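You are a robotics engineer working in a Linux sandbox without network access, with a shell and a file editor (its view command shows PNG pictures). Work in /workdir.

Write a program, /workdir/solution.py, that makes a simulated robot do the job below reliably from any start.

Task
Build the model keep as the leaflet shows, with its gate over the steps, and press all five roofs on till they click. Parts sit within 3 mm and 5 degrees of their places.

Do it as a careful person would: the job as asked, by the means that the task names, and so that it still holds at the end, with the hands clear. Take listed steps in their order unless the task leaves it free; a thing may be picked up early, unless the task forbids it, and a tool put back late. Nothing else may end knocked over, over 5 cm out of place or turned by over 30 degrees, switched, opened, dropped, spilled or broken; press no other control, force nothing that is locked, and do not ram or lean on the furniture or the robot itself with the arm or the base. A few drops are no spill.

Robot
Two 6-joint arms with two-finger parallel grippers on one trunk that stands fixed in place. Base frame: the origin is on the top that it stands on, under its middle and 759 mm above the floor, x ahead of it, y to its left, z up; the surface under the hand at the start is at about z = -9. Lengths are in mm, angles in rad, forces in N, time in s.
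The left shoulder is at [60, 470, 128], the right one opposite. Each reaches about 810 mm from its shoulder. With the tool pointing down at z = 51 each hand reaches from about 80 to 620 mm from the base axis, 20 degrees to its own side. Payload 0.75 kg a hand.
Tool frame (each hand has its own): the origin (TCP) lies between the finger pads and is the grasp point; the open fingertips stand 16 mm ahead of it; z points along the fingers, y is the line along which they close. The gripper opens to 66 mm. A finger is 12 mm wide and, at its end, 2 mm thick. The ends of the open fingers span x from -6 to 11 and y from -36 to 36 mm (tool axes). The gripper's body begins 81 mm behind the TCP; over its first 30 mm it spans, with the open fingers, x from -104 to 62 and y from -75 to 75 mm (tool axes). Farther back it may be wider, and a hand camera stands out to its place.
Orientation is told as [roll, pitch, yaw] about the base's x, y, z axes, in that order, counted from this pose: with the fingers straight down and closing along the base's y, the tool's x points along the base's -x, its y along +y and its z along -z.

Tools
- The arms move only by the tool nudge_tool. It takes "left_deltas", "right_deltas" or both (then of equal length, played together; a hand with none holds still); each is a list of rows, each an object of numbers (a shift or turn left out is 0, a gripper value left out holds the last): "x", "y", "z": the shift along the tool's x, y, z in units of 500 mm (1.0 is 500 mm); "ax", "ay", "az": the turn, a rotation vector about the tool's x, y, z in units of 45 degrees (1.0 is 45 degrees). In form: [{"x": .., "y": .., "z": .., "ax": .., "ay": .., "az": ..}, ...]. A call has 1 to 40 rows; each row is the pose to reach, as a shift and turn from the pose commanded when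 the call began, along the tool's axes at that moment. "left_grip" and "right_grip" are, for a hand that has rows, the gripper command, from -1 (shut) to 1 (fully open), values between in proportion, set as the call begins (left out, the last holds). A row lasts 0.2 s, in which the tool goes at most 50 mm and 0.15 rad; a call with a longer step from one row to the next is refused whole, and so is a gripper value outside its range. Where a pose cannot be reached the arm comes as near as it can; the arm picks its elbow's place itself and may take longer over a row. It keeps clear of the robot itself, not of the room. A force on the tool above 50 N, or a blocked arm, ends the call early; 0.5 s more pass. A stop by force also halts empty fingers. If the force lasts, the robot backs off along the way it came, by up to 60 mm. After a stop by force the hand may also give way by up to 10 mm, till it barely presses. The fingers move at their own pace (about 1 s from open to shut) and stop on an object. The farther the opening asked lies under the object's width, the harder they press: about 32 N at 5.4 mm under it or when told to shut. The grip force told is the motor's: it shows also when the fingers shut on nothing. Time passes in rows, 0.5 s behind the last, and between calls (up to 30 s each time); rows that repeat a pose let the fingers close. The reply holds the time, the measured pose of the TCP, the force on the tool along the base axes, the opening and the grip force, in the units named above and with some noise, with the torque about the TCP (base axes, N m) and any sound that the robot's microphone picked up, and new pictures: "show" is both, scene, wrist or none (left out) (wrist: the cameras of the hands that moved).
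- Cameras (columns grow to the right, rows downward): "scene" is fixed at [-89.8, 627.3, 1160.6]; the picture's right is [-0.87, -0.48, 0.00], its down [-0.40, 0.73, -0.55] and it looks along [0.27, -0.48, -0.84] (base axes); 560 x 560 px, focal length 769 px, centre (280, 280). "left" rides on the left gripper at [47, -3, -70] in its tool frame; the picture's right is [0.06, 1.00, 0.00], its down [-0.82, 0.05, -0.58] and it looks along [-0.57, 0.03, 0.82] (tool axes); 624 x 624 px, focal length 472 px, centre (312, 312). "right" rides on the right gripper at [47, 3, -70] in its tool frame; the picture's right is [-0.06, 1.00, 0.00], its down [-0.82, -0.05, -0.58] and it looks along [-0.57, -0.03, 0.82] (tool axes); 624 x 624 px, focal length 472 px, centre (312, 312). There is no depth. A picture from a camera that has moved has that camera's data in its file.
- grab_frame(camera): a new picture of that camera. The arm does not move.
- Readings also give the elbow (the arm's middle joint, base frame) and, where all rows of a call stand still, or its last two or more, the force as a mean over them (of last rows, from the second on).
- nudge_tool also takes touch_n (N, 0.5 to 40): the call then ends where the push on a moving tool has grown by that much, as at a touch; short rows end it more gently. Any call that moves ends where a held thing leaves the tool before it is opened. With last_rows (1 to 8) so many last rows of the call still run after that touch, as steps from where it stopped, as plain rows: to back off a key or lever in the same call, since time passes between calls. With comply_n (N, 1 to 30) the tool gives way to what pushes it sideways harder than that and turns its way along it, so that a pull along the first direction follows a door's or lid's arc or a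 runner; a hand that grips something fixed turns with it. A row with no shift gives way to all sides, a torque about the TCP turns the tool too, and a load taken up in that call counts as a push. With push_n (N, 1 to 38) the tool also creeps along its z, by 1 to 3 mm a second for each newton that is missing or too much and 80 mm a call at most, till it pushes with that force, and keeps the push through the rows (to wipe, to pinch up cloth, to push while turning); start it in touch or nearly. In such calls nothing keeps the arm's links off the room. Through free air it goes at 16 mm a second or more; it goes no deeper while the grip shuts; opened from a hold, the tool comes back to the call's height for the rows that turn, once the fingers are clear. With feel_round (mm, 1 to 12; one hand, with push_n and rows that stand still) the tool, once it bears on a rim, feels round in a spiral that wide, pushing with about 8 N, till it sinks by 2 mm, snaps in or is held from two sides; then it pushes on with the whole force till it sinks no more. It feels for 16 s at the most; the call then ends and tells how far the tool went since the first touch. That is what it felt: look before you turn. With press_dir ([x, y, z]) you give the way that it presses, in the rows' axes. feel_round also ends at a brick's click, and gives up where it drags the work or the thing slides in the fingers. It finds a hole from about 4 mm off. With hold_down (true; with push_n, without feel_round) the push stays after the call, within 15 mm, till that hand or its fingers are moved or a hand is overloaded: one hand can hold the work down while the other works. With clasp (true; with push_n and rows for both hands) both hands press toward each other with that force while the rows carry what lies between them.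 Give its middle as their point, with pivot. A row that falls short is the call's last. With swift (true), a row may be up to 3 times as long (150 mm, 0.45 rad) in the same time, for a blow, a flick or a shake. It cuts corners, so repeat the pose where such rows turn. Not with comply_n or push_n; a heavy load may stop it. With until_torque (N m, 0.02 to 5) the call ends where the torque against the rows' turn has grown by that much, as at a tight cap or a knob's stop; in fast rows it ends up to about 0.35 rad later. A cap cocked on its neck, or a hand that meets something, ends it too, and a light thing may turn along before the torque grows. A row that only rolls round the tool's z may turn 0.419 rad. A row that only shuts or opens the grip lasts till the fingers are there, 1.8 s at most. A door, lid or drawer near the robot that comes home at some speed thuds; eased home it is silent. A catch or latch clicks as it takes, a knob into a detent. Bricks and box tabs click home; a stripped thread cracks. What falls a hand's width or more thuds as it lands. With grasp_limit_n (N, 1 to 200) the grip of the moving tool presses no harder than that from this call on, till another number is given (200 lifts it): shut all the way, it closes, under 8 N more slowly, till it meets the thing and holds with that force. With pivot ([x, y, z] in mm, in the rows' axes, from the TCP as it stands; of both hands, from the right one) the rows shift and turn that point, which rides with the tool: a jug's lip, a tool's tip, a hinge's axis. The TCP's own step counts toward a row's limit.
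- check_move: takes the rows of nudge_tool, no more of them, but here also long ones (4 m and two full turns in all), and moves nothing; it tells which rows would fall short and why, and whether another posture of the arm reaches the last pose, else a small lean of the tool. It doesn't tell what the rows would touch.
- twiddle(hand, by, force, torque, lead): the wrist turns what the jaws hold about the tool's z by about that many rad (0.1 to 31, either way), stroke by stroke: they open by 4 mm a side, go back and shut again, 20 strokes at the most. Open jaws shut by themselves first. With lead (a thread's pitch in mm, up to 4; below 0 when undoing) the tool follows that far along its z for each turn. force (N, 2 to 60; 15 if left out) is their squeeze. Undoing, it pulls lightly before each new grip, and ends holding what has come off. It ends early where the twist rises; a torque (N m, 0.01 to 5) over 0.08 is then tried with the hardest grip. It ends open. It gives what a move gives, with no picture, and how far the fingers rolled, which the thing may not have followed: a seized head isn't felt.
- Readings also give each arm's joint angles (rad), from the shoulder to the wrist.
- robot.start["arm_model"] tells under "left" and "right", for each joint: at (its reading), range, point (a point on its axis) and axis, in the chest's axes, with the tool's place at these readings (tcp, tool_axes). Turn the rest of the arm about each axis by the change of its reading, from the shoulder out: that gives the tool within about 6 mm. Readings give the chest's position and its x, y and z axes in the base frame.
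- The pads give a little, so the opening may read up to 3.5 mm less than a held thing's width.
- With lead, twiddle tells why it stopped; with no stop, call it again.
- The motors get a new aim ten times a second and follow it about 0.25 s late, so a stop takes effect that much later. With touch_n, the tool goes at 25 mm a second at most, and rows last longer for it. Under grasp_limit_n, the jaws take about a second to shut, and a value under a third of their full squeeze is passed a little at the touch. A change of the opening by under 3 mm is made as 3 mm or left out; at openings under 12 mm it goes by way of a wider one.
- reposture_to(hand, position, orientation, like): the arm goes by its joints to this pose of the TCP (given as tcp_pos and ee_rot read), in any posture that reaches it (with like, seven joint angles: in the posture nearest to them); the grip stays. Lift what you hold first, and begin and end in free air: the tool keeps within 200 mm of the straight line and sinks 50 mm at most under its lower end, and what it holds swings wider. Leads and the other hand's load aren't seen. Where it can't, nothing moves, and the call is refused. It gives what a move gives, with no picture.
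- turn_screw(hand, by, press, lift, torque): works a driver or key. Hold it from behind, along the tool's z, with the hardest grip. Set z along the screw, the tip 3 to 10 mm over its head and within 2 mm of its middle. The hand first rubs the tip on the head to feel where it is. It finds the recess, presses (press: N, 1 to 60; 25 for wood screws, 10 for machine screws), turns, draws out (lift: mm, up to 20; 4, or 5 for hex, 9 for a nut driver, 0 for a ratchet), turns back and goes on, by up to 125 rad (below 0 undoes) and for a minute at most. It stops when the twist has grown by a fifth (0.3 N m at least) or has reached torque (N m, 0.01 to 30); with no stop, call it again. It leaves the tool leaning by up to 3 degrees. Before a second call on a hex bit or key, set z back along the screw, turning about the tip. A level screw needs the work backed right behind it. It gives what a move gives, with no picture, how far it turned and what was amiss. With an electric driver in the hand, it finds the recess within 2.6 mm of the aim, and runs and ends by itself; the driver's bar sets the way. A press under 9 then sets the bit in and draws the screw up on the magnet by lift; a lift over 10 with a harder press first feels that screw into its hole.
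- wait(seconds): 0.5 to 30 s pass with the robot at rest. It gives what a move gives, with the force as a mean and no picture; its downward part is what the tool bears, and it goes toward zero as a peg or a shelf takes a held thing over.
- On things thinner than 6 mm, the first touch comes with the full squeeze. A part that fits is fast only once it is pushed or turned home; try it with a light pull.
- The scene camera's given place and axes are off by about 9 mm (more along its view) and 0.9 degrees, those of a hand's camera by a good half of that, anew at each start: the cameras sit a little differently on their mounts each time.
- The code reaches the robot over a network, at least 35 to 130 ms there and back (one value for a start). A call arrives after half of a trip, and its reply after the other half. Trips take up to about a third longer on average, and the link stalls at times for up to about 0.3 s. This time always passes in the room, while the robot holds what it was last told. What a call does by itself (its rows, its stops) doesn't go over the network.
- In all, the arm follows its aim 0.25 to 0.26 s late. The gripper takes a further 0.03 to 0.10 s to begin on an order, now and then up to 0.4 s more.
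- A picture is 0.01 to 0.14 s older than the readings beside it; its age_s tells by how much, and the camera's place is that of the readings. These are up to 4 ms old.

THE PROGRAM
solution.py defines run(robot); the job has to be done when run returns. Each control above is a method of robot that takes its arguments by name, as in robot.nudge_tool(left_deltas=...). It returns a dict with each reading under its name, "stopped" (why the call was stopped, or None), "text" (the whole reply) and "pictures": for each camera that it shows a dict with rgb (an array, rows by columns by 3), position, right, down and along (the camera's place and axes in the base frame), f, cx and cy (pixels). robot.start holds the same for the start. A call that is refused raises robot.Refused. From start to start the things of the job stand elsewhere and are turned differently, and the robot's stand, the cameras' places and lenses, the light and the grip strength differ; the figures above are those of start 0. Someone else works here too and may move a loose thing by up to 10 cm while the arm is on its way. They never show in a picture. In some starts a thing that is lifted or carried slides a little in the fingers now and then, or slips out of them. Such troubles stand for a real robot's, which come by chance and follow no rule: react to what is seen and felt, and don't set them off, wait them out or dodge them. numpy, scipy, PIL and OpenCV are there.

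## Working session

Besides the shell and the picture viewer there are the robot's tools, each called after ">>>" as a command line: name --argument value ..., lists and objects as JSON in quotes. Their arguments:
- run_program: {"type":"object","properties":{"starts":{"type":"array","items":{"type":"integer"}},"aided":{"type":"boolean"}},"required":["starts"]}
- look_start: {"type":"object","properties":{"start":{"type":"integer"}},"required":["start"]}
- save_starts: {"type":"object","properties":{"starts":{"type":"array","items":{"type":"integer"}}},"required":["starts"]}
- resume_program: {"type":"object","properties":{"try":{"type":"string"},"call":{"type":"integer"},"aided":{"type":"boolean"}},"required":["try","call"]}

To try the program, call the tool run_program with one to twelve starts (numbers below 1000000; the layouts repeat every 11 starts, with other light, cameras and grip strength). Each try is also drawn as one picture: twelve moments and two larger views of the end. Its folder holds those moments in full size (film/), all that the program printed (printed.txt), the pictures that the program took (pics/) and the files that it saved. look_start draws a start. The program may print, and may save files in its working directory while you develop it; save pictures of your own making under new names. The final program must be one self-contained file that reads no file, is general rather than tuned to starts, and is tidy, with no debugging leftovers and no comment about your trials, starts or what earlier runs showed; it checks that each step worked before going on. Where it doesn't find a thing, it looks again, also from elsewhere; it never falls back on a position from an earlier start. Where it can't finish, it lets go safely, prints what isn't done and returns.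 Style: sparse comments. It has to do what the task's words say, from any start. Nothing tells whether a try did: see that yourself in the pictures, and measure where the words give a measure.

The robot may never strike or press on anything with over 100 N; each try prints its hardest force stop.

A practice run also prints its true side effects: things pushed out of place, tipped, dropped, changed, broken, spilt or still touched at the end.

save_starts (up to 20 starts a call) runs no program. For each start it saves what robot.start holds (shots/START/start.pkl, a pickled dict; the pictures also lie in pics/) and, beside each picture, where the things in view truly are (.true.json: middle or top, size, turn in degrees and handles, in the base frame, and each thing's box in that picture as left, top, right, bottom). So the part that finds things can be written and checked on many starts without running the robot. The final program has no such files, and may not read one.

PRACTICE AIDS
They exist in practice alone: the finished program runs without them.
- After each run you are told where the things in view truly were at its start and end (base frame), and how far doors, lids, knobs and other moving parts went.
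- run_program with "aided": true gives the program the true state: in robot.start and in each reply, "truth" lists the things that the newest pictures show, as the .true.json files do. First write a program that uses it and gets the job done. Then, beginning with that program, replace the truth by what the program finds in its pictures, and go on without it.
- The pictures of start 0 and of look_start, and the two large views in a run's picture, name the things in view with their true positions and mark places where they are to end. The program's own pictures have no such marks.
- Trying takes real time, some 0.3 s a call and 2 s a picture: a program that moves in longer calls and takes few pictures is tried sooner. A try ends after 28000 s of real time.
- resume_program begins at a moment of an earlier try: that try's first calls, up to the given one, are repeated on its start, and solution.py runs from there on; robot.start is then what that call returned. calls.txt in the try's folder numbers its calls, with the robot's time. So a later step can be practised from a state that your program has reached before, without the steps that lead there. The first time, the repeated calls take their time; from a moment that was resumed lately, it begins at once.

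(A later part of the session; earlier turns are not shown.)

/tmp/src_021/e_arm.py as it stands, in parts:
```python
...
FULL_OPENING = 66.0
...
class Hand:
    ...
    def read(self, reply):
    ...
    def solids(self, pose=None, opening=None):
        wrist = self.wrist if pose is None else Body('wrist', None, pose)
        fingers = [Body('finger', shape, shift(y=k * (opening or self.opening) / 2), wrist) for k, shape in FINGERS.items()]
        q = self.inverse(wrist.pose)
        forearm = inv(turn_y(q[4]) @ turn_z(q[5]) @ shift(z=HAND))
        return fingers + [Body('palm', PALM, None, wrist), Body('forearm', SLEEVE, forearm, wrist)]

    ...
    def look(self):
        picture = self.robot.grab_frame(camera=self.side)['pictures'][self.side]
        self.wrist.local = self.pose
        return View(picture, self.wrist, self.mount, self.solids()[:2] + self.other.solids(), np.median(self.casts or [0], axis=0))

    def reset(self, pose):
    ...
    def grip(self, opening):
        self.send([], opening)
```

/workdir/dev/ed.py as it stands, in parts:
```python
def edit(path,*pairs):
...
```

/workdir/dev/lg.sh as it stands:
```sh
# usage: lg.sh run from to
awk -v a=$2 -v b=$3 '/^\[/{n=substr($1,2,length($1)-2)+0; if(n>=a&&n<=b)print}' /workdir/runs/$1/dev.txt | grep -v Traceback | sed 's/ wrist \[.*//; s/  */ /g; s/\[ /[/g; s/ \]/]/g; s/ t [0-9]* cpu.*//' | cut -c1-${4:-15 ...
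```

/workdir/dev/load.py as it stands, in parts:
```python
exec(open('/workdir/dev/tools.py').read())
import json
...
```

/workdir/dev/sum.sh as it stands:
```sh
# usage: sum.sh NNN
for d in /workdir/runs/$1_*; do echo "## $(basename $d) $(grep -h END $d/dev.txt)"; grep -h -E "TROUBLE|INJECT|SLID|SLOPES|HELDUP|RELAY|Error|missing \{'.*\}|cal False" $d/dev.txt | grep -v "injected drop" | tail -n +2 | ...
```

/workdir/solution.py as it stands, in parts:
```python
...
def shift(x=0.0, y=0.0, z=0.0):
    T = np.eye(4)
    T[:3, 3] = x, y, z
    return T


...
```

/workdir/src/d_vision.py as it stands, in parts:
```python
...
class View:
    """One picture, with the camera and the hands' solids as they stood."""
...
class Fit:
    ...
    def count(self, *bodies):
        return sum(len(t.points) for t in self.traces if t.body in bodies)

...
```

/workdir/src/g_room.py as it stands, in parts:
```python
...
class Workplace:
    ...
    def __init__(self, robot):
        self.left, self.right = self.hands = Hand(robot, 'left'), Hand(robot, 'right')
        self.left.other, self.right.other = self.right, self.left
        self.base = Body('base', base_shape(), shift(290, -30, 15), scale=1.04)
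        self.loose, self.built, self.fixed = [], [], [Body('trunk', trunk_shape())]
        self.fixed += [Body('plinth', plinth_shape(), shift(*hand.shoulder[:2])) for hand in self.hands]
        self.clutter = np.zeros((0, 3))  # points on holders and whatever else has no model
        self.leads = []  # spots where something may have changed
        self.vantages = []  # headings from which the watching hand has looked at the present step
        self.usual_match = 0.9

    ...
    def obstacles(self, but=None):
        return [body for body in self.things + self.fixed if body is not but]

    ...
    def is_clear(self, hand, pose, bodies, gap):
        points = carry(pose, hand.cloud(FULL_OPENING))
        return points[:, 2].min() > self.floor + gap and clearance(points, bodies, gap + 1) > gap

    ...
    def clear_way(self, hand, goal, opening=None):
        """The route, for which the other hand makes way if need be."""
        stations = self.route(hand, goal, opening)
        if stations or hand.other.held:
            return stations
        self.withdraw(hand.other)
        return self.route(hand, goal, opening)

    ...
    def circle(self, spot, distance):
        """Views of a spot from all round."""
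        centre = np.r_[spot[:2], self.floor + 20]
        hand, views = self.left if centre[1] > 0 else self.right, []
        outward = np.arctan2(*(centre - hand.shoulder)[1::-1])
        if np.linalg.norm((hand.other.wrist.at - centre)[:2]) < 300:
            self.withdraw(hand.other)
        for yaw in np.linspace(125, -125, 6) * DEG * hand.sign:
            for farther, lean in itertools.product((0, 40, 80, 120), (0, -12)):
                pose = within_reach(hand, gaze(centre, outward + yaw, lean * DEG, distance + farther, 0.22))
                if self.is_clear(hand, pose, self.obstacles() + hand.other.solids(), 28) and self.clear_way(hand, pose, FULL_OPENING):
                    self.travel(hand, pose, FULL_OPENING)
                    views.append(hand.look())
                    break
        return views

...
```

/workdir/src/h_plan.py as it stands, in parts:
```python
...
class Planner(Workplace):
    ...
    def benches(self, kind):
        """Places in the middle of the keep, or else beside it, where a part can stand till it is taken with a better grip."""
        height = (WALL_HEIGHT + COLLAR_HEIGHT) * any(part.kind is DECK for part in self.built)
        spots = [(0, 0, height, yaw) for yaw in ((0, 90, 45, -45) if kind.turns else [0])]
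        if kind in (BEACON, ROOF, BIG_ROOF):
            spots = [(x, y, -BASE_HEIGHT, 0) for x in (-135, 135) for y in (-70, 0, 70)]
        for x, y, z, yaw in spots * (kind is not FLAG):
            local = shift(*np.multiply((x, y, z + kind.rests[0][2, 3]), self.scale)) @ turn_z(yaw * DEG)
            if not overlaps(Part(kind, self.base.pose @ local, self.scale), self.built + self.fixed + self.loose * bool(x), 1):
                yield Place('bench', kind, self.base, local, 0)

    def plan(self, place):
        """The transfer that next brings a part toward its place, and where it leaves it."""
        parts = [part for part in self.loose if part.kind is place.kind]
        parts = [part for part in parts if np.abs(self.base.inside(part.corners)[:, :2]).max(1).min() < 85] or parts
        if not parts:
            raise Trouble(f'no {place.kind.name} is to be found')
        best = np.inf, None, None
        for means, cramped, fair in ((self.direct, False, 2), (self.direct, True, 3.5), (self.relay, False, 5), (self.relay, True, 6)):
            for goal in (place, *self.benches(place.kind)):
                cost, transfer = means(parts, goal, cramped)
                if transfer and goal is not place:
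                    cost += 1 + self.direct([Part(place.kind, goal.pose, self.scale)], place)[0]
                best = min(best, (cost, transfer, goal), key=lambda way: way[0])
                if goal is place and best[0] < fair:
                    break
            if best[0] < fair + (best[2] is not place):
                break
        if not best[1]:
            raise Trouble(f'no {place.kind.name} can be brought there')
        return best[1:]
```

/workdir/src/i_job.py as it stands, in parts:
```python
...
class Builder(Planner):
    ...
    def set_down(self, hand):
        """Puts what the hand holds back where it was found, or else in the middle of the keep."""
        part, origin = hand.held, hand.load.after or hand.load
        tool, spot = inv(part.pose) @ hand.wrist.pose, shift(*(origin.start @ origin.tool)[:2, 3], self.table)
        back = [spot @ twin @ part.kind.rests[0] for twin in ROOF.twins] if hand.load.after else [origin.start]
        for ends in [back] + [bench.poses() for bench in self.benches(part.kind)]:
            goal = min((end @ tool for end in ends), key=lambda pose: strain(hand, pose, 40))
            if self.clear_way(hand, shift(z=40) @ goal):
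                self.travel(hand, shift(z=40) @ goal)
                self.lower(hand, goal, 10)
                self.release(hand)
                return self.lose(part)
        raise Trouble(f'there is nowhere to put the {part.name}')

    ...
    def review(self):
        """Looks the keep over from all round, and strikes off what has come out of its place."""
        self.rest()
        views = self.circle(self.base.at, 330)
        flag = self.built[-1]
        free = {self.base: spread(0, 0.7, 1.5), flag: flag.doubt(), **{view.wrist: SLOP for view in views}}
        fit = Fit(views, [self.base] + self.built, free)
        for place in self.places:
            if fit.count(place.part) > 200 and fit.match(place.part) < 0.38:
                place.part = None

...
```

```bash
cd /workdir && cat src/*.py > /tmp/clean.py && (python3 -m pyflakes /tmp/clean.py 2>&1 | head -5); awk 'length>125{print FILENAME": "FNR": "length}' src/*.py; python3 - <<'EOF'
import re,ast,collections
s=open('/tmp/clean.py').read(); T=ast.parse(s)
words=collections.Counter(re.findall(r'[A-Za-z_]\w*',s))
names=set()
for n in ast.walk(T):
    if isinstance(n,(ast.FunctionDef,ast.ClassDef)): names.add(n.name)
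    if isinstance(n,ast.Name) and isinstance(n.ctx,ast.Store): names.add(n.id)
    if isinstance(n,ast.Attribute) and isinstance(n.ctx,ast.Store): names.add(n.attr)
print('once',[n for n in names if words[n]==1])
loads={n.attr for n in ast.walk(T) if isinstance(n,ast.Attribute) and isinstance(n.ctx,ast.Load)}
print('attrs never read',{n.attr for n in ast.walk(T) if isinstance(n,ast.Attribute) and isinstance(n.ctx,ast.Store)}-loads)
for f in ast.walk(T):
    if isinstance(f,ast.FunctionDef):
        st={n.id for n in ast.walk(f) if isinstance(n,ast.Name) and isinstance(n.ctx,ast.Store)}|{a.arg for a in f.args.args}
        ld={n.id for n in ast.walk(f) if isinstance(n,ast.Name) and isinstance(n.ctx,ast.Load)}
        if st-ld-{'_','self'}: print(f.name,st-ld)
print([m.count('\n') for m in re.findall(r'\n+# -----',s)], repr(s[-30:]), len(s.splitlines()), len(re.findall(r'\n\n\n\n',s)))
EOF
grep -n "#" /tmp/clean.py | grep -v "# ----" | sed 's/:.*#/: #/' | cut -c1-120
```

```text
python3.13: No module named pyflakes
src/e_arm.py: 65: 127
src/e_arm.py: 127: 131
src/f_cal.py: 76: 129
src/g_room.py: 134: 134
src/g_room.py: 208: 126
src/g_room.py: 238: 126
src/g_room.py: 244: 127
src/h_plan.py: 130: 128
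src/h_plan.py: 178: 128
src/h_plan.py: 199: 126
src/h_plan.py: 227: 126
src/h_plan.py: 234: 127
src/h_plan.py: 244: 135
src/i_job.py: 27: 130
once ['run']
attrs never read set()
[3, 3, 3, 3, 1, 3, 3, 3, 3] "ne else 'The keep is built.')\n" 2230 0
98: # Ranges of log(red / green), against the courtyard's grey.
108: # point, tangent, brighter side (or zeros), kind
109: # point, range of tint
304: # the table and the trays' floors, below the base's top
639: # px; neighbouring samples of one edge err together
712: # px along the normal per mm
1049: # six joint offsets, and the give of shoulder and elbow
1050: # how the whole arm is off its given place
1051: # by how much each joint has lately fallen short, going forward and back
1119: # undoes some of the rounding
1245: # Where each hand looks at the base from: heading, lean, roll (degrees) and distance.
1361: # of a calibrated hand's pose
1389: # points on holders and whatever else has no model
1390: # spots where something may have changed
1391: # headings from which the watching hand has looked at the present step
1525: # it may be off by a course of masonry
1717: # how much wider than the part the fingers open
1718: # how far the hand rolls aside to get at the part, which squares up as the fingers shut
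1719: # the transfer from whose hand the part is taken over
1750: # or the forearm would graze the trunk
1761: # the transfers of the present step so far
1907: # of the joints, N mm per rad
2011: # the pads square and centre it
```

```bash
cd /workdir && cat > /tmp/e7.py <<'EOF'
import sys; sys.path.insert(0,'/workdir/dev')
from ed import edit
edit('src/g_room.py',
"""                if self.is_clear(hand, pose, self.obstacles() + hand.other.solids(), 28) and self.clear_way(hand, pose, FULL_OPENING):
""", """                clear = self.is_clear(hand, pose, self.obstacles() + hand.other.solids(), 28)
                if clear and self.clear_way(hand, pose, FULL_OPENING):
""",
"shift(290, -30, 15), scale=1.04)", "shift(300, 0, 15), scale=1.04)  # sought from here on")
edit('src/e_arm.py',
"""        return View(picture, self.wrist, self.mount, self.solids()[:2] + self.other.solids(), np.median(self.casts or [0], axis=0))
""", """        blinds = self.solids()[:2] + self.other.solids()
        return View(picture, self.wrist, self.mount, blinds, np.median(self.casts or [0], axis=0))
""")
edit('src/h_plan.py',
"""        for means, cramped, fair in ((self.direct, False, 2), (self.direct, True, 3.5), (self.relay, False, 5), (self.relay, True, 6)):
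""", """        ways = (self.direct, False, 2), (self.direct, True, 3.5), (self.relay, False, 5), (self.relay, True, 6)
        for means, cramped, fair in ways:
""",
'"""Places in the middle of the keep, or else beside it, where a part can stand till it is taken with a better grip."""',
'"""Places in or beside the keep where a part can stand till it is taken with a better grip."""')
edit('src/i_job.py', 'or else in the middle of the keep."""', 'or else on a bench."""')
s=open('/workdir/src/d_vision.py').read().rstrip('\n')+'\n\n\n'; open('/workdir/src/d_vision.py','w').write(s)
EOF
python3 /tmp/e7.py; sh mk.sh; tail -2 solution.py | cut -c1-80; rm -rf runs/00* runs/01[0-5]*
```

```text
        log(traceback.format_exc()); print(traceback.format_exc()[-100:])
    log('END built', len(_B[0].built), 't %.0f cpu %.0f' % (time.time() - _T0, t
```

>>> run_program --starts '[33,34,35,36,37,38,39,40,41,42,43]'

```text
start 33: the program ran to its end; ended at 1113 s after 687 calls; force stops 0; side effects: none; picture: runs/022_start33/film.png
truly, at the start (base frame, mm): keep base middle [278.0, -55.0, 1.0], turned -98.0 degrees; corner tower middle [467.0, 325.0, 47.0], turned -93.0 degrees; corner tower middle [464.0, 262.0, 47.0], turned -93.0 degrees; corner tower middle [461.0, 200.0, 47.0], turned -93.0 degrees; corner tower middle [458.0, 138.0, 47.0], turned -93.0 degrees; gate wall middle [359.0, 297.0, 23.0], turned -93.0 degrees; battlement middle [311.0, 299.0, 6.0], turned -93.0 degrees; window wall middle [353.0, 176.0, 23.0], turned -93.0 degrees; battlement middle [305.0, 178.0, 6.0], turned -93.0 degrees; window wall middle [406.0, 295.0, 23.0], turned -93.0 degrees; battlement middle [266.0, 301.0, 6.0], turned -93.0 degrees; window wall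 middle [400.0, 174.0, 23.0], turned -93.0 degrees; battlement middle [260.0, 181.0, 6.0], turned -93.0 degrees; plank deck middle [369.0, -282.0, 5.0], turned -95.0 degrees; beacon tower middle [399.0, -411.0, 32.0], turned -95.0 degrees; model flag middle [264.0, -412.0, 27.0], turned -95.0 degrees
truly, at the end (base frame, mm): keep base middle [282.0, -58.0, 1.0], turned -98.0 degrees; corner tower middle [340.0, -126.0, 50.0], turned -98.0 degrees; corner tower middle [241.0, 7.0, 50.0], turned 172.0 degrees; corner tower middle [357.0, -10.0, 50.0], turned -98.0 degrees; corner tower middle [224.0, -108.0, 50.0], turned -98.0 degrees; gate wall middle [232.0, -51.0, 39.0], turned -98.0 degrees; battlement middle [299.0, -1.0, 82.0], turned -8.0 degrees; battlement middle [348.0, -68.0, 82.0], turned -99.0 degrees; window wall middle [299.0, -2.0, 39.0], turned -8.0 degrees; battlement middle [232.0, -51.0, 82.0], turned -98.0 degrees; battlement middle [282.0, -117.0, 82.0], turned 172.0 degrees; plank deck middle [290.0, -60.0, 76.0], turned -99.0 degrees; beacon tower middle [290.0, -60.0, 111.0], turned -9.0 degrees; model flag middle [287.0, -74.0, 187.0], turned -99.0 degrees; small roof middle [224.0, -108.0, 113.0], turned -120.0 degrees; small roof middle [241.0, 7.0, 113.0], turned -74.0 degrees
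The keep is built.
built 20

start 34: the program ran to its end; ended at 1015 s after 630 calls; force stops 0; side effects: none; picture: runs/022_start34/film.png
truly, at the start (base frame, mm): keep base middle [259.0, -54.0, 4.0], turned -88.0 degrees; corner tower middle [466.0, 194.0, 54.0], turned -93.0 degrees; corner tower middle [462.0, 126.0, 54.0], turned -93.0 degrees; gate wall middle [355.0, 300.0, 27.0], turned -93.0 degrees; battlement middle [304.0, 303.0, 9.0], turned -93.0 degrees; window wall middle [348.0, 169.0, 27.0], turned -93.0 degrees; battlement middle [296.0, 172.0, 9.0], turned -93.0 degrees; window wall middle [406.0, 297.0, 27.0], turned -93.0 degrees; battlement middle [254.0, 306.0, 9.0], turned -93.0 degrees; window wall middle [399.0, 166.0, 27.0], turned -93.0 degrees; battlement middle [247.0, 174.0, 9.0], turned -93.0 degrees; plank deck middle [388.0, -289.0, 8.0], turned -93.0 degrees; beacon tower middle [427.0, -428.0, 38.0], turned -93.0 degrees; model flag middle [280.0, -435.0, 32.0], turned -93.0 degrees; small roof middle [229.0, -224.0, 17.0], turned -93.0 degrees; small roof middle [225.0, -294.0, 17.0], turned -93.0 degrees
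truly, at the end (base frame, mm): keep base middle [259.0, -54.0, 4.0], turned -88.0 degrees; corner tower middle [334.0, -115.0, 57.0], turned -89.0 degrees; corner tower middle [207.0, -120.0, 57.0], turned -88.0 degrees; corner tower middle [203.0, 8.0, 57.0], turned -178.0 degrees; corner tower middle [330.0, 12.0, 57.0], turned -88.0 degrees; gate wall middle [205.0, -56.0, 45.0], turned -88.0 degrees; battlement middle [205.0, -56.0, 92.0], turned -88.0 degrees; window wall middle [271.0, -118.0, 45.0], turned -178.0 degrees; battlement middle [333.0, -52.0, 92.0], turned -88.0 degrees; window wall middle [266.0, 10.0, 45.0], turned 2.0 degrees; battlement middle [267.0, 10.0, 92.0], turned 2.0 degrees; battlement middle [271.0, -118.0, 92.0], turned -178.0 degrees; plank deck middle [269.0, -53.0, 85.0], turned -88.0 degrees; beacon tower middle [269.0, -53.0, 123.0], turned 2.0 degrees; model flag middle [270.0, -68.0, 207.0], turned -88.0 degrees; small roof middle [330.0, 12.0, 125.0], turned -75.0 degrees
The keep is built.
built 20

start 35: the program ran to its end; ended at 1051 s after 655 calls; force stops 0; side effects: none; picture: runs/022_start35/film.png
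truly, at the start (base frame, mm): keep base middle [303.0, -37.0, 2.0], turned -91.0 degrees; corner tower middle [477.0, 324.0, 53.0], turned -103.0 degrees; corner tower middle [461.0, 256.0, 53.0], turned -103.0 degrees; corner tower middle [445.0, 189.0, 53.0], turned -103.0 degrees; corner tower middle [429.0, 121.0, 53.0], turned -103.0 degrees; gate wall middle [353.0, 316.0, 26.0], turned -103.0 degrees; battlement middle [302.0, 328.0, 7.0], turned -103.0 degrees; window wall middle [322.0, 185.0, 26.0], turned -103.0 degrees; battlement middle [271.0, 197.0, 7.0], turned -103.0 degrees; window wall middle [404.0, 303.0, 26.0], turned -103.0 degrees; battlement middle [253.0, 340.0, 7.0], turned -103.0 degrees; window wall middle [373.0, 172.0, 26.0], turned -103.0 degrees; battlement middle [222.0, 209.0, 7.0], turned -103.0 degrees; plank deck middle [380.0, -262.0, 6.0], turned -84.0 degrees; beacon tower middle [442.0, -396.0, 36.0], turned -84.0 degrees; small roof middle [209.0, -223.0, 15.0], turned -84.0 degrees
truly, at the end (base frame, mm): keep base middle [303.0, -37.0, 2.0], turned -91.0 degrees; corner tower middle [376.0, -105.0, 56.0], turned -92.0 degrees; corner tower middle [249.0, 29.0, 56.0], turned 179.0 degrees; corner tower middle [380.0, 26.0, 56.0], turned -91.0 degrees; corner tower middle [246.0, -101.0, 56.0], turned -91.0 degrees; gate wall middle [248.0, -36.0, 44.0], turned -91.0 degrees; battlement middle [247.0, -36.0, 92.0], turned -91.0 degrees; window wall middle [312.0, -102.0, 44.0], turned 178.0 degrees; battlement middle [311.0, -103.0, 92.0], turned 179.0 degrees; window wall middle [314.0, 28.0, 44.0], turned -1.0 degrees; battlement middle [314.0, 27.0, 92.0], turned -1.0 degrees; battlement middle [378.0, -39.0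, 92.0], turned -92.0 degrees; plank deck middle [313.0, -38.0, 85.0], turned -92.0 degrees; beacon tower middle [313.0, -37.0, 124.0], turned -2.0 degrees; model flag middle [313.0, -53.0, 209.0], turned -91.0 degrees; small roof middle [380.0, 26.0, 126.0], turned -115.0 degrees
The keep is built.
built 20

start 36: the program ran to its end; ended at 1230 s after 728 calls; force stops 0; side effects: none; picture: runs/022_start36/film.png
truly, at the start (base frame, mm): keep base middle [302.0, -9.0, 6.0], turned -60.0 degrees; corner tower middle [389.0, 394.0, 52.0], turned -81.0 degrees; corner tower middle [399.0, 333.0, 52.0], turned -81.0 degrees; corner tower middle [409.0, 272.0, 52.0], turned -81.0 degrees; corner tower middle [419.0, 211.0, 52.0], turned -81.0 degrees; gate wall middle [290.0, 345.0, 28.0], turned -81.0 degrees; battlement middle [244.0, 337.0, 11.0], turned -81.0 degrees; window wall middle [309.0, 226.0, 28.0], turned -81.0 degrees; battlement middle [263.0, 219.0, 11.0], turned -81.0 degrees; window wall middle [336.0, 352.0, 28.0], turned -81.0 degrees; battlement middle [200.0, 330.0, 11.0], turned -81.0 degrees; window wall middle [355.0, 234.0, 28.0], turned -81.0 degrees; battlement middle [219.0, 212.0, 11.0], turned -81.0 degrees; plank deck middle [395.0, -224.0, 10.0], turned -77.0 degrees; beacon tower middle [463.0, -336.0, 37.0], turned -77.0 degrees; model flag middle [337.0, -378.0, 32.0], turned -77.0 degrees
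truly, at the end (base frame, mm): keep base middle [302.0, -9.0, 6.0], turned -60.0 degrees; corner tower middle [230.0, 17.0, 55.0], turned -150.0 degrees; corner tower middle [332.0, 74.0, 55.0], turned -62.0 degrees; corner tower middle [288.0, -84.0, 55.0], turned -60.0 degrees; corner tower middle [389.0, -27.0, 55.0], turned -60.0 degrees; gate wall middle [259.0, -34.0, 43.0], turned -60.0 degrees; battlement middle [360.0, 23.0, 86.0], turned -60.0 degrees; window wall middle [338.0, -56.0, 43.0], turned -150.0 degrees; battlement middle [259.0, -35.0, 86.0], turned -60.0 degrees; window wall middle [280.0, 45.0, 43.0], turned -150.0 degrees; battlement middle [338.0, -56.0, 86.0], turned -150.0 degrees; window wall middle [360.0, 23.0, 43.0], turned -60.0 degrees; battlement middle [280.0, 45.0, 86.0], turned -151.0 degrees; plank deck middle [309.0, -6.0, 80.0], turned -60.0 degrees; beacon tower middle [309.0, -7.0, 114.0], turned -60.0 degrees; model flag middle [316.0, -19.0, 190.0], turned -61.0 degrees
The keep is built.
built 20

start 37: the program ran to its end; ended at 1220 s after 684 calls; force stops 0; side effects: none; picture: runs/022_start37/film.png
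truly, at the start (base frame, mm): keep base middle [262.0, -30.0, 9.0], turned -80.0 degrees; corner tower middle [436.0, 362.0, 59.0], turned -88.0 degrees; corner tower middle [438.0, 295.0, 59.0], turned -88.0 degrees; corner tower middle [441.0, 228.0, 59.0], turned -88.0 degrees; corner tower middle [443.0, 160.0, 59.0], turned -88.0 degrees; gate wall middle [322.0, 322.0, 32.0], turned -88.0 degrees; battlement middle [271.0, 320.0, 14.0], turned -88.0 degrees; window wall middle [327.0, 191.0, 32.0], turned -88.0 degrees; battlement middle [276.0, 189.0, 14.0], turned -88.0 degrees; window wall middle [373.0, 324.0, 32.0], turned -88.0 degrees; battlement middle [222.0, 318.0, 14.0], turned -88.0 degrees; window wall middle [378.0, 193.0, 32.0], turned -88.0 degrees; battlement middle [227.0, 188.0, 14.0], turned -88.0 degrees; plank deck middle [409.0, -261.0, 13.0], turned -88.0 degrees; beacon tower middle [460.0, -395.0, 42.0], turned -88.0 degrees; model flag middle [316.0, -416.0, 37.0], turned -88.0 degrees
truly, at the end (base frame, mm): keep base middle [262.0, -30.0, 9.0], turned -80.0 degrees; corner tower middle [345.0, -80.0, 62.0], turned -80.0 degrees; corner tower middle [199.0, 23.0, 62.0], turned -170.0 degrees; corner tower middle [220.0, -101.0, 62.0], turned -80.0 degrees; gate wall middle [209.0, -39.0, 50.0], turned -80.0 degrees; battlement middle [210.0, -39.0, 97.0], turned -80.0 degrees; window wall middle [283.0, -90.0, 50.0], turned -170.0 degrees; battlement middle [334.0, -18.0, 97.0], turned -80.0 degrees; window wall middle [261.0, 34.0, 50.0], turned 10.0 degrees; battlement middle [261.0, 34.0, 97.0], turned 10.0 degrees; window wall middle [334.0, -18.0, 50.0], turned -80.0 degrees; battlement middle [283.0, -90.0, 97.0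], turned -170.0 degrees; plank deck middle [273.0, -28.0, 89.0], turned -80.0 degrees; beacon tower middle [273.0, -28.0, 127.0], turned 9.0 degrees; model flag middle [275.0, -43.0, 210.0], turned -80.0 degrees; small roof middle [220.0, -101.0, 129.0], turned -92.0 degrees
Not done: front gate wall
built 20

start 38: the program ran to its end; ended at 1091 s after 680 calls; force stops 0; side effects: none; picture: runs/022_start38/film.png
truly, at the start (base frame, mm): keep base middle [240.0, -32.0, 3.0], turned -100.0 degrees; corner tower middle [435.0, 337.0, 52.0], turned -92.0 degrees; corner tower middle [433.0, 271.0, 52.0], turned -92.0 degrees; corner tower middle [431.0, 204.0, 52.0], turned -92.0 degrees; corner tower middle [430.0, 138.0, 52.0], turned -92.0 degrees; gate wall middle [320.0, 305.0, 26.0], turned -92.0 degrees; battlement middle [270.0, 306.0, 8.0], turned -92.0 degrees; window wall middle [317.0, 176.0, 26.0], turned -92.0 degrees; battlement middle [266.0, 177.0, 8.0], turned -92.0 degrees; window wall middle [370.0, 303.0, 26.0], turned -92.0 degrees; battlement middle [221.0, 307.0, 8.0], turned -92.0 degrees; window wall middle [367.0, 175.0, 26.0], turned -92.0 degrees; battlement middle [218.0, 179.0, 8.0], turned -92.0 degrees; plank deck middle [368.0, -283.0, 7.0], turned -91.0 degrees; beacon tower middle [410.0, -418.0, 36.0], turned -91.0 degrees; model flag middle [267.0, -429.0, 31.0], turned -91.0 degrees
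truly, at the end (base frame, mm): keep base middle [240.0, -33.0, 3.0], turned -100.0 degrees; corner tower middle [300.0, -107.0, 55.0], turned -100.0 degrees; corner tower middle [198.0, 37.0, 55.0], turned 170.0 degrees; corner tower middle [321.0, 16.0, 55.0], turned -100.0 degrees; corner tower middle [177.0, -85.0, 55.0], turned -100.0 degrees; gate wall middle [188.0, -24.0, 43.0], turned -100.0 degrees; battlement middle [260.0, 26.0, 90.0], turned -10.0 degrees; battlement middle [239.0, -97.0, 90.0], turned -10.0 degrees; window wall middle [260.0, 26.0, 43.0], turned -10.0 degrees; battlement middle [188.0, -24.0, 90.0], turned -100.0 degrees; battlement middle [311.0, -46.0, 90.0], turned -100.0 degrees; plank deck middle [250.0, -34.0, 83.0], turned -100.0 degrees; beacon tower middle [249.0, -35.0, 120.0], turned -10.0 degrees; model flag middle [247.0, -50.0, 202.0], turned -100.0 degrees; small roof middle [321.0, 16.0, 122.0], turned -86.0 degrees; small roof middle [198.0, 37.0, 122.0], turned -72.0 degrees
The keep is built.
built 20

start 39: the program ran to its end; ended at 1059 s after 640 calls; force stops 0; side effects: none; picture: runs/022_start39/film.png
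truly, at the start (base frame, mm): keep base middle [317.0, -16.0, 1.0], turned -83.0 degrees; corner tower middle [406.0, 349.0, 50.0], turned -87.0 degrees; corner tower middle [410.0, 284.0, 50.0], turned -87.0 degrees; corner tower middle [414.0, 218.0, 50.0], turned -87.0 degrees; corner tower middle [417.0, 152.0, 50.0], turned -87.0 degrees; gate wall middle [296.0, 308.0, 24.0], turned -87.0 degrees; battlement middle [246.0, 306.0, 6.0], turned -87.0 degrees; window wall middle [303.0, 181.0, 24.0], turned -87.0 degrees; battlement middle [253.0, 178.0, 6.0], turned -87.0 degrees; window wall middle [346.0, 311.0, 24.0], turned -87.0 degrees; battlement middle [198.0, 303.0, 6.0], turned -87.0 degrees; window wall middle [353.0, 184.0, 24.0], turned -87.0 degrees; battlement middle [205.0, 176.0, 6.0], turned -87.0 degrees; plank deck middle [392.0, -227.0, 5.0], turned -87.0 degrees; beacon tower middle [445.0, -357.0, 34.0], turned -87.0 degrees; small roof middle [232.0, -182.0, 14.0], turned -87.0 degrees
truly, at the end (base frame, mm): keep base middle [317.0, -16.0, 1.0], turned -83.0 degrees; corner tower middle [395.0, -69.0, 53.0], turned -83.0 degrees; corner tower middle [257.0, 39.0, 53.0], turned -173.0 degrees; corner tower middle [380.0, 54.0, 53.0], turned -83.0 degrees; corner tower middle [273.0, -84.0, 53.0], turned -83.0 degrees; gate wall middle [265.0, -23.0, 41.0], turned -83.0 degrees; battlement middle [265.0, -23.0, 87.0], turned -83.0 degrees; battlement middle [388.0, -8.0, 87.0], turned -83.0 degrees; window wall middle [319.0, 46.0, 41.0], turned 8.0 degrees; battlement middle [318.0, 46.0, 87.0], turned 7.0 degrees; battlement middle [334.0, -76.0, 87.0], turned -173.0 degrees; plank deck middle [326.0, -15.0, 80.0], turned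 -83.0 degrees; beacon tower middle [326.0, -15.0, 117.0], turned 7.0 degrees; model flag middle [328.0, -30.0, 198.0], turned -83.0 degrees; small roof middle [273.0, -84.0, 119.0], turned -108.0 degrees; small roof middle [257.0, 39.0, 119.0], turned -49.0 degrees
The keep is built.
built 20

start 40: the program ran to its end; ended at 993 s after 616 calls; force stops 0; side effects: none; picture: runs/022_start40/film.png
truly, at the start (base frame, mm): keep base middle [297.0, -16.0, 2.0], turned -85.0 degrees; corner tower middle [431.0, 360.0, 53.0], turned -97.0 degrees; corner tower middle [422.0, 292.0, 53.0], turned -97.0 degrees; corner tower middle [414.0, 223.0, 53.0], turned -97.0 degrees; corner tower middle [405.0, 155.0, 53.0], turned -97.0 degrees; gate wall middle [309.0, 339.0, 26.0], turned -97.0 degrees; battlement middle [257.0, 346.0, 7.0], turned -97.0 degrees; window wall middle [292.0, 206.0, 26.0], turned -97.0 degrees; battlement middle [240.0, 213.0, 7.0], turned -97.0 degrees; window wall middle [361.0, 332.0, 26.0], turned -97.0 degrees; battlement middle [208.0, 352.0, 7.0], turned -97.0 degrees; window wall middle [344.0, 200.0, 26.0], turned -97.0 degrees; battlement middle [190.0, 219.0, 7.0], turned -97.0 degrees; plank deck middle [395.0, -233.0, 6.0], turned -73.0 degrees; beacon tower middle [480.0, -353.0, 37.0], turned -73.0 degrees; model flag middle [342.0, -410.0, 31.0], turned -73.0 degrees
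truly, at the end (base frame, mm): keep base middle [297.0, -16.0, 2.0], turned -85.0 degrees; corner tower middle [376.0, -74.0, 57.0], turned -86.0 degrees; corner tower middle [236.0, 44.0, 57.0], turned -175.0 degrees; corner tower middle [366.0, 54.0, 57.0], turned -85.0 degrees; corner tower middle [247.0, -85.0, 57.0], turned -85.0 degrees; gate wall middle [242.0, -21.0, 44.0], turned -85.0 degrees; battlement middle [301.0, 49.0, 92.0], turned 4.0 degrees; window wall middle [312.0, -79.0, 44.0], turned -175.0 degrees; battlement middle [371.0, -10.0, 92.0], turned -85.0 degrees; window wall middle [301.0, 49.0, 44.0], turned 5.0 degrees; battlement middle [242.0, -20.0, 92.0], turned -85.0 degrees; battlement middle [312.0, -79.0, 92.0], turned -175.0 degrees; plank deck middle [306.0, -15.0, 85.0], turned -85.0 degrees; beacon tower middle [305.0, -15.0, 123.0], turned 5.0 degrees; model flag middle [307.0, -31.0, 208.0], turned -84.0 degrees; small roof middle [247.0, -85.0, 126.0], turned -84.0 degrees
The keep is built.
built 20

start 41: the program ran to its end; ended at 1022 s after 618 calls; force stops 0; side effects: none; picture: runs/022_start41/film.png
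truly, at the start (base frame, mm): keep base middle [308.0, -17.0, 2.0], turned -74.0 degrees; corner tower middle [422.0, 345.0, 48.0], turned -88.0 degrees; corner tower middle [424.0, 283.0, 48.0], turned -88.0 degrees; corner tower middle [425.0, 220.0, 48.0], turned -88.0 degrees; corner tower middle [427.0, 157.0, 48.0], turned -88.0 degrees; gate wall middle [315.0, 309.0, 24.0], turned -88.0 degrees; battlement middle [268.0, 307.0, 7.0], turned -88.0 degrees; window wall middle [319.0, 187.0, 24.0], turned -88.0 degrees; battlement middle [272.0, 186.0, 7.0], turned -88.0 degrees; window wall middle [363.0, 310.0, 24.0], turned -88.0 degrees; battlement middle [222.0, 306.0, 7.0], turned -88.0 degrees; window wall middle [366.0, 189.0, 24.0], turned -88.0 degrees; battlement middle [226.0, 185.0, 7.0], turned -88.0 degrees; plank deck middle [353.0, -241.0, 6.0], turned -84.0 degrees; beacon tower middle [409.0, -362.0, 33.0], turned -84.0 degrees; model flag middle [277.0, -390.0, 28.0], turned -84.0 degrees
truly, at the end (base frame, mm): keep base middle [309.0, -20.0, 2.0], turned -74.0 degrees; corner tower middle [245.0, 22.0, 51.0], turned -164.0 degrees; corner tower middle [277.0, -91.0, 51.0], turned -74.0 degrees; corner tower middle [390.0, -59.0, 51.0], turned -74.0 degrees; gate wall middle [261.0, -34.0, 40.0], turned -74.0 degrees; battlement middle [301.0, 38.0, 84.0], turned 16.0 degrees; window wall middle [334.0, -75.0, 40.0], turned -165.0 degrees; battlement middle [374.0, -3.0, 84.0], turned -74.0 degrees; window wall middle [301.0, 38.0, 40.0], turned 16.0 degrees; battlement middle [261.0, -34.0, 84.0], turned -74.0 degrees; window wall middle [374.0, -3.0, 40.0], turned -74.0 degrees; battlement middle [334.0, -75.0, 84.0], turned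 -165.0 degrees; plank deck middle [318.0, -18.0, 77.0], turned -74.0 degrees; beacon tower middle [317.0, -18.0, 112.0], turned -74.0 degrees; model flag middle [321.0, -32.0, 189.0], turned -74.0 degrees; small roof middle [358.0, 54.0, 114.0], turned -159.0 degrees
The keep is built.
built 20

start 42: the program ran to its end; ended at 1048 s after 683 calls; force stops 0; side effects: none; picture: runs/022_start42/film.png
truly, at the start (base frame, mm): keep base middle [326.0, -7.0, 2.0], turned -81.0 degrees; corner tower middle [396.0, 374.0, 48.0], turned -86.0 degrees; corner tower middle [401.0, 313.0, 48.0], turned -86.0 degrees; corner tower middle [406.0, 252.0, 48.0], turned -86.0 degrees; corner tower middle [410.0, 190.0, 48.0], turned -86.0 degrees; gate wall middle [293.0, 334.0, 24.0], turned -86.0 degrees; battlement middle [247.0, 330.0, 7.0], turned -86.0 degrees; window wall middle [303.0, 215.0, 24.0], turned -86.0 degrees; battlement middle [256.0, 211.0, 7.0], turned -86.0 degrees; window wall middle [340.0, 337.0, 24.0], turned -86.0 degrees; battlement middle [202.0, 327.0, 7.0], turned -86.0 degrees; window wall middle [349.0, 218.0, 24.0], turned -86.0 degrees; battlement middle [211.0, 208.0, 7.0], turned -86.0 degrees; plank deck middle [420.0, -251.0, 6.0], turned -85.0 degrees; beacon tower middle [471.0, -371.0, 33.0], turned -85.0 degrees; model flag middle [340.0, -396.0, 28.0], turned -85.0 degrees
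truly, at the end (base frame, mm): keep base middle [328.0, -7.0, 2.0], turned -81.0 degrees; corner tower middle [269.0, 42.0, 51.0], turned -171.0 degrees; corner tower middle [384.0, 61.0, 51.0], turned -81.0 degrees; corner tower middle [288.0, -72.0, 51.0], turned -81.0 degrees; corner tower middle [403.0, -53.0, 51.0], turned -81.0 degrees; gate wall middle [279.0, -15.0, 40.0], turned -81.0 degrees; battlement middle [393.0, 4.0, 83.0], turned -81.0 degrees; battlement middle [345.0, -63.0, 83.0], turned -171.0 degrees; window wall middle [327.0, 52.0, 40.0], turned 9.0 degrees; battlement middle [327.0, 52.0, 83.0], turned 9.0 degrees; battlement middle [279.0, -15.0, 83.0], turned -80.0 degrees; plank deck middle [336.0, -6.0, 76.0], turned -81.0 degrees; beacon tower middle [336.0, -6.0, 111.0], turned 9.0 degrees; model flag middle [338.0, -20.0, 186.0], turned -81.0 degrees; small roof middle [288.0, -72.0, 113.0], turned -91.0 degrees; small roof middle [269.0, 42.0, 113.0], turned -46.0 degrees
The keep is built.
built 20

start 43: the program ran to its end; ended at 1159 s after 744 calls; force stops 0; side effects: none; picture: runs/022_start43/film.png
truly, at the start (base frame, mm): keep base middle [277.0, -27.0, 3.0], turned -88.0 degrees; corner tower middle [440.0, 341.0, 53.0], turned -91.0 degrees; corner tower middle [438.0, 274.0, 53.0], turned -91.0 degrees; corner tower middle [437.0, 207.0, 53.0], turned -91.0 degrees; corner tower middle [436.0, 139.0, 53.0], turned -91.0 degrees; gate wall middle [324.0, 308.0, 27.0], turned -91.0 degrees; battlement middle [273.0, 308.0, 9.0], turned -91.0 degrees; window wall middle [321.0, 177.0, 27.0], turned -91.0 degrees; battlement middle [270.0, 178.0, 9.0], turned -91.0 degrees; window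 wall middle [375.0, 307.0, 27.0], turned -91.0 degrees; battlement middle [224.0, 309.0, 9.0], turned -91.0 degrees; window wall middle [372.0, 176.0, 27.0], turned -91.0 degrees; battlement middle [222.0, 179.0, 9.0], turned -91.0 degrees; plank deck middle [378.0, -280.0, 8.0], turned -91.0 degrees; beacon tower middle [421.0, -416.0, 37.0], turned -91.0 degrees; model flag middle [276.0, -428.0, 32.0], turned -91.0 degrees
truly, at the end (base frame, mm): keep base middle [277.0, -26.0, 3.0], turned -87.0 degrees; corner tower middle [352.0, -86.0, 56.0], turned -87.0 degrees; corner tower middle [220.0, 35.0, 56.0], turned -177.0 degrees; corner tower middle [346.0, 41.0, 56.0], turned -88.0 degrees; corner tower middle [225.0, -91.0, 56.0], turned -88.0 degrees; gate wall middle [222.0, -28.0, 44.0], turned -88.0 degrees; battlement middle [222.0, -29.0, 91.0], turned -87.0 degrees; window wall middle [289.0, -89.0, 44.0], turned -177.0 degrees; battlement middle [349.0, -23.0, 91.0], turned -88.0 degrees; battlement middle [283.0, 38.0, 91.0], turned 3.0 degrees; window wall middle [283.0, 38.0, 44.0], turned 3.0 degrees; battlement middle [289.0, -89.0, 91.0], turned -178.0 degrees; plank deck middle [285.0, -26.0, 84.0], turned -88.0 degrees; beacon tower middle [285.0, -25.0, 122.0], turned 2.0 degrees; model flag middle [286.0, -41.0, 204.0], turned -87.0 degrees; small roof middle [225.0, -91.0, 124.0], turned -132.0 degrees
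The keep is built.
built 20
```

```bash
cd /workdir && sh dev/sum.sh 022 60 | sed 's/ SLID \([a-z ]*\)[^|]*/ SLID \1/g' | cut -c1-500; grep -h REVIEW runs/022*/dev.txt | cut -d' ' -f8-12,23; for d in runs/022*; do echo -n "$(grep -c 'heard: snap' $d/dev.txt) "; done
```

```text
## 022_start33 [687] END built 20 t 1403 cpu 159
[78] SLID corner tower | [130] SLID corner tower | [257] SLID window wall | [567] take the fingers missed the small roof | [596] SLID small roof 
## 022_start34 [630] END built 20 t 1298 cpu 158
## 022_start35 [655] END built 20 t 1353 cpu 150
[358] take the battlement is not where it was
## 022_start36 [728] END built 20 t 1512 cpu 207
[148] SLID corner tower | [192] SLID window wall | [272] travel stopped in row 5 (left hand): the held thing le | [305] RELAY left | [572] take the small roof is not where it was x2
## 022_start37 [684] END built 20 t 1548 cpu 204
[367] take the battlement is not where it was | [383] missing {'battlement': 1}
## 022_start38 [680] END built 20 t 1375 cpu 161
[300] take the plank deck is not where it was
## 022_start39 [640] END built 20 t 1347 cpu 154
[233] SLID window wall | [406] take the battlement is not where it was
## 022_start40 [616] END built 20 t 1249 cpu 137
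## 022_start41 [618] END built 20 t 1295 cpu 136
[276] SLID gate wall 
## 022_start42 [683] END built 20 t 1368 cpu 142
[109] SLID corner tower | [250] seat the window wall does not go in
## 022_start43 [744] END built 20 t 1469 cpu 171
[139] seat the corner tower does not go in | [145] SLID corner tower | [169] SLID corner tower | [239] take stopped in row 6 (left hand): the held thing left | [402] take the battlement is not where it was | [571] SLOPES x2 | [685] SLID big roof | [713] SLID flag 
77/251 91/265 74/106 75/203 76/951 92/611
75/262 81/230 61/93 73/177 66/922 93/601
90/194 81/186 16/2 48/167 63/899 94/594
41/292 0/1 59/88 63/214 66/954 93/467
81/198 86/167 35/79 36/233 71/1018 93/590
89/308 83/202 0/1 80/221 74/965 94/606
71/296 92/136 41/5 84/195 78/944 94/548
90/218 79/234 7/1 80/175 69/843 94/596
87/281 93/96 0/2 76/226 64/1031 92/585
72/290 71/52 33/7 41/197 65/954 93/454
84/298 78/238 8/2 72/167 66/951 92/591
5 5 5 5 5 5 5 5 5 5 5 
```

```bash
cd /workdir && sed -i 's/fit.count(place.part) > 200 and/fit.count(place.part) > 400 and/' src/i_job.py; sh dev/lg.sh 022_start33 553 596 150 | grep -v "genexpr\|aim \["; sh dev/lg.sh 022_start43 552 592 110 | grep -v " fit look\|step aim" | cut -c1-100 | head -32
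```

```text
[556] == back right roof right small roof [206. -407. -6.5] cost 1.81 lean -10 m7 s0 pinch [0. 0. 5.] q [0.9 0.4 1.3 -0.1 1.5 -0.4] room 0.62
[558] watch [50] [229.6 12.2 189.1] worker yaw 81
[560] fit find_again small roof 113 match 0.93 like 0.93 small roof [-0. 0.1 -0. 0.8 0.2 0.5]
[567] TROUBLE take the fingers missed the small roof
[583] SCAN [206.9 -406.8 -6.4] 125
[583] found small roof [249.0, -366.0, -6.0] 0 t0 L0.91;
[583] missing {} clutter 1169 cpu 149
[584] == back right roof right small roof [249.2 -365.8 -5.9] cost 0.54 lean -0 m13 s0 pinch [0. 0. 5.] q [0.9 0.3 1.5 0. 1.3 -0.4] room 0.83
[585] watch [35] [195.5 -7.4 228.6] worker yaw 81
[587] fit find_again small roof 115 match 0.94 like 0.94 small roof [0. -0.1 -0. -0.2 -0.1 0.2]
[593] took w 38.2 of 39.7 [0. 0. 0. -0.3 0. 0.3] 33.1
[596] fit look_at_keep base 2773 match 0.83 like 0.93 base [0. 0. 0.5 -1.2 -1.9 -0.]
[596] SLID small roof [-1.4 0. 0. -0.1 -0.5 -3.7] L0.88
[596] fit aim_at small roof 2975 match 0.84 like 0.88 pinch [0. 0. 0. -0. 0. 0.1]
[552] took w 41.8 of 42.7 [0. -0.1 0. 0.1 0. 0.5] 32.8
[555] held small roof [0.1 -0. 0. 0.1 -0.1 1.1] L0.87
[555] fit aim_at small roof 2316 match 0.84 like 0.88 pinch [-0.1 -0.1 0. 0. 0. -0.1]
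[561] lower aim [-0.5 -1.2 -3.2] at [0.4 0.1 1.5] F [3.7 6.1 4.7] w 41.8
[562] lower aim [-0.6 -1.3 -12.7] at [0.4 1.5 1.5] F [3.4 3.7 9.5] w 41.8
[562] lower -> 1.5
[563] press aim [-1.4 -2.2 -12.2] at [-0.7 -1. 1.4] F [-2. -4.4 1.8] w 41.8
[564] press aim [-3. -4.6 -24.3] at [-0.4 -0.8 1.3] F [0.4 -0.6 10.2] w 41.8
[565] press aim [-4.7 -7.2 -36.3] at [0.1 -0.6 1.2] F [-0.2 -0.9 17.1] w 41.8
[566] press aim [-6.5 -10. -48.2] at [0.1 -0.5 -3.9] F [-0.2 -2.4 19.] w 41.7
[567] press aim [-0.6 -1.6 -7.9] at [-0.1 -0.5 -3.3] F [1. 1.9 2.7] w 41.7
[567] press -> False
[571] fit inspect small roof 229 match 0.87 like 0.87 small roof [-0.2 0.3 -0. 1.1 -0.6 0.5]
[571] SLOPES
[579] press aim [-1.1 -1.8 -12.2] at [-0.4 -2. -0.4] F [-2.5 -5.1 1.1] w 25.8
[580] press aim [-2.4 -3.7 -24.4] at [0.1 -2. -1.2] F [-2.2 -2.2 8.4] w 26.2
[581] press aim [-3.8 -5.9 -36.4] at [0.1 -1.5 -2.] F [0.2 -1.6 15.6] w 27.0
[582] press aim [-5.4 -8.3 -48.4] at [-0.2 -2.5 -3.] F [-1.5 -4.3 19.] w 27.5
[583] TEXT heard: snap
[583] press aim [-7.1 -10.9 -60.2] at [-0.1 -2.9 -4.2] F [0.2 0.1 27.7] w 27.7
[584] press aim [-0.7 -3.8 -6.9] at [-0.2 -2.9 -3.] F [0.4 -1.8 3.5] w 26.7
[584] press -> True
[585] == front right roof right small roof [212.6 -220.8 -0.] cost 0.74 lean -0 m13 s0 pinch [0. 0. 
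[586] watch [50] [141.9 73.7 263.6] worker yaw 78
[588] fit find_again small roof 113 match 0.99 like 0.99 small roof [0.2 0.2 0. 0.6 0.4 -0.7]
```

```bash
cd /workdir && cat src/*.py > solution.py && python3 -m py_compile solution.py && wc -l solution.py && grep -n -E "open\(|pickle|truth|import |print\(" solution.py; md5sum solution.py; cp solution.py /tmp/final_a.py
```

```text
2235 solution.py
7:import heapq
8:import itertools
9:from dataclasses import dataclass, field, replace
10:from functools import cached_property
12:import cv2
13:import numpy as np
14:from scipy.optimize import least_squares
15:from scipy.spatial import ConvexHull
16:from scipy.spatial.transform import Rotation
2231:            print(f'Stopped: {trouble}.')
2235:    print('Not done: ' + ', '.join(undone) if undone else 'The keep is built.')
c0faf489bf561662d6eee62a55e441cd  solution.py
```

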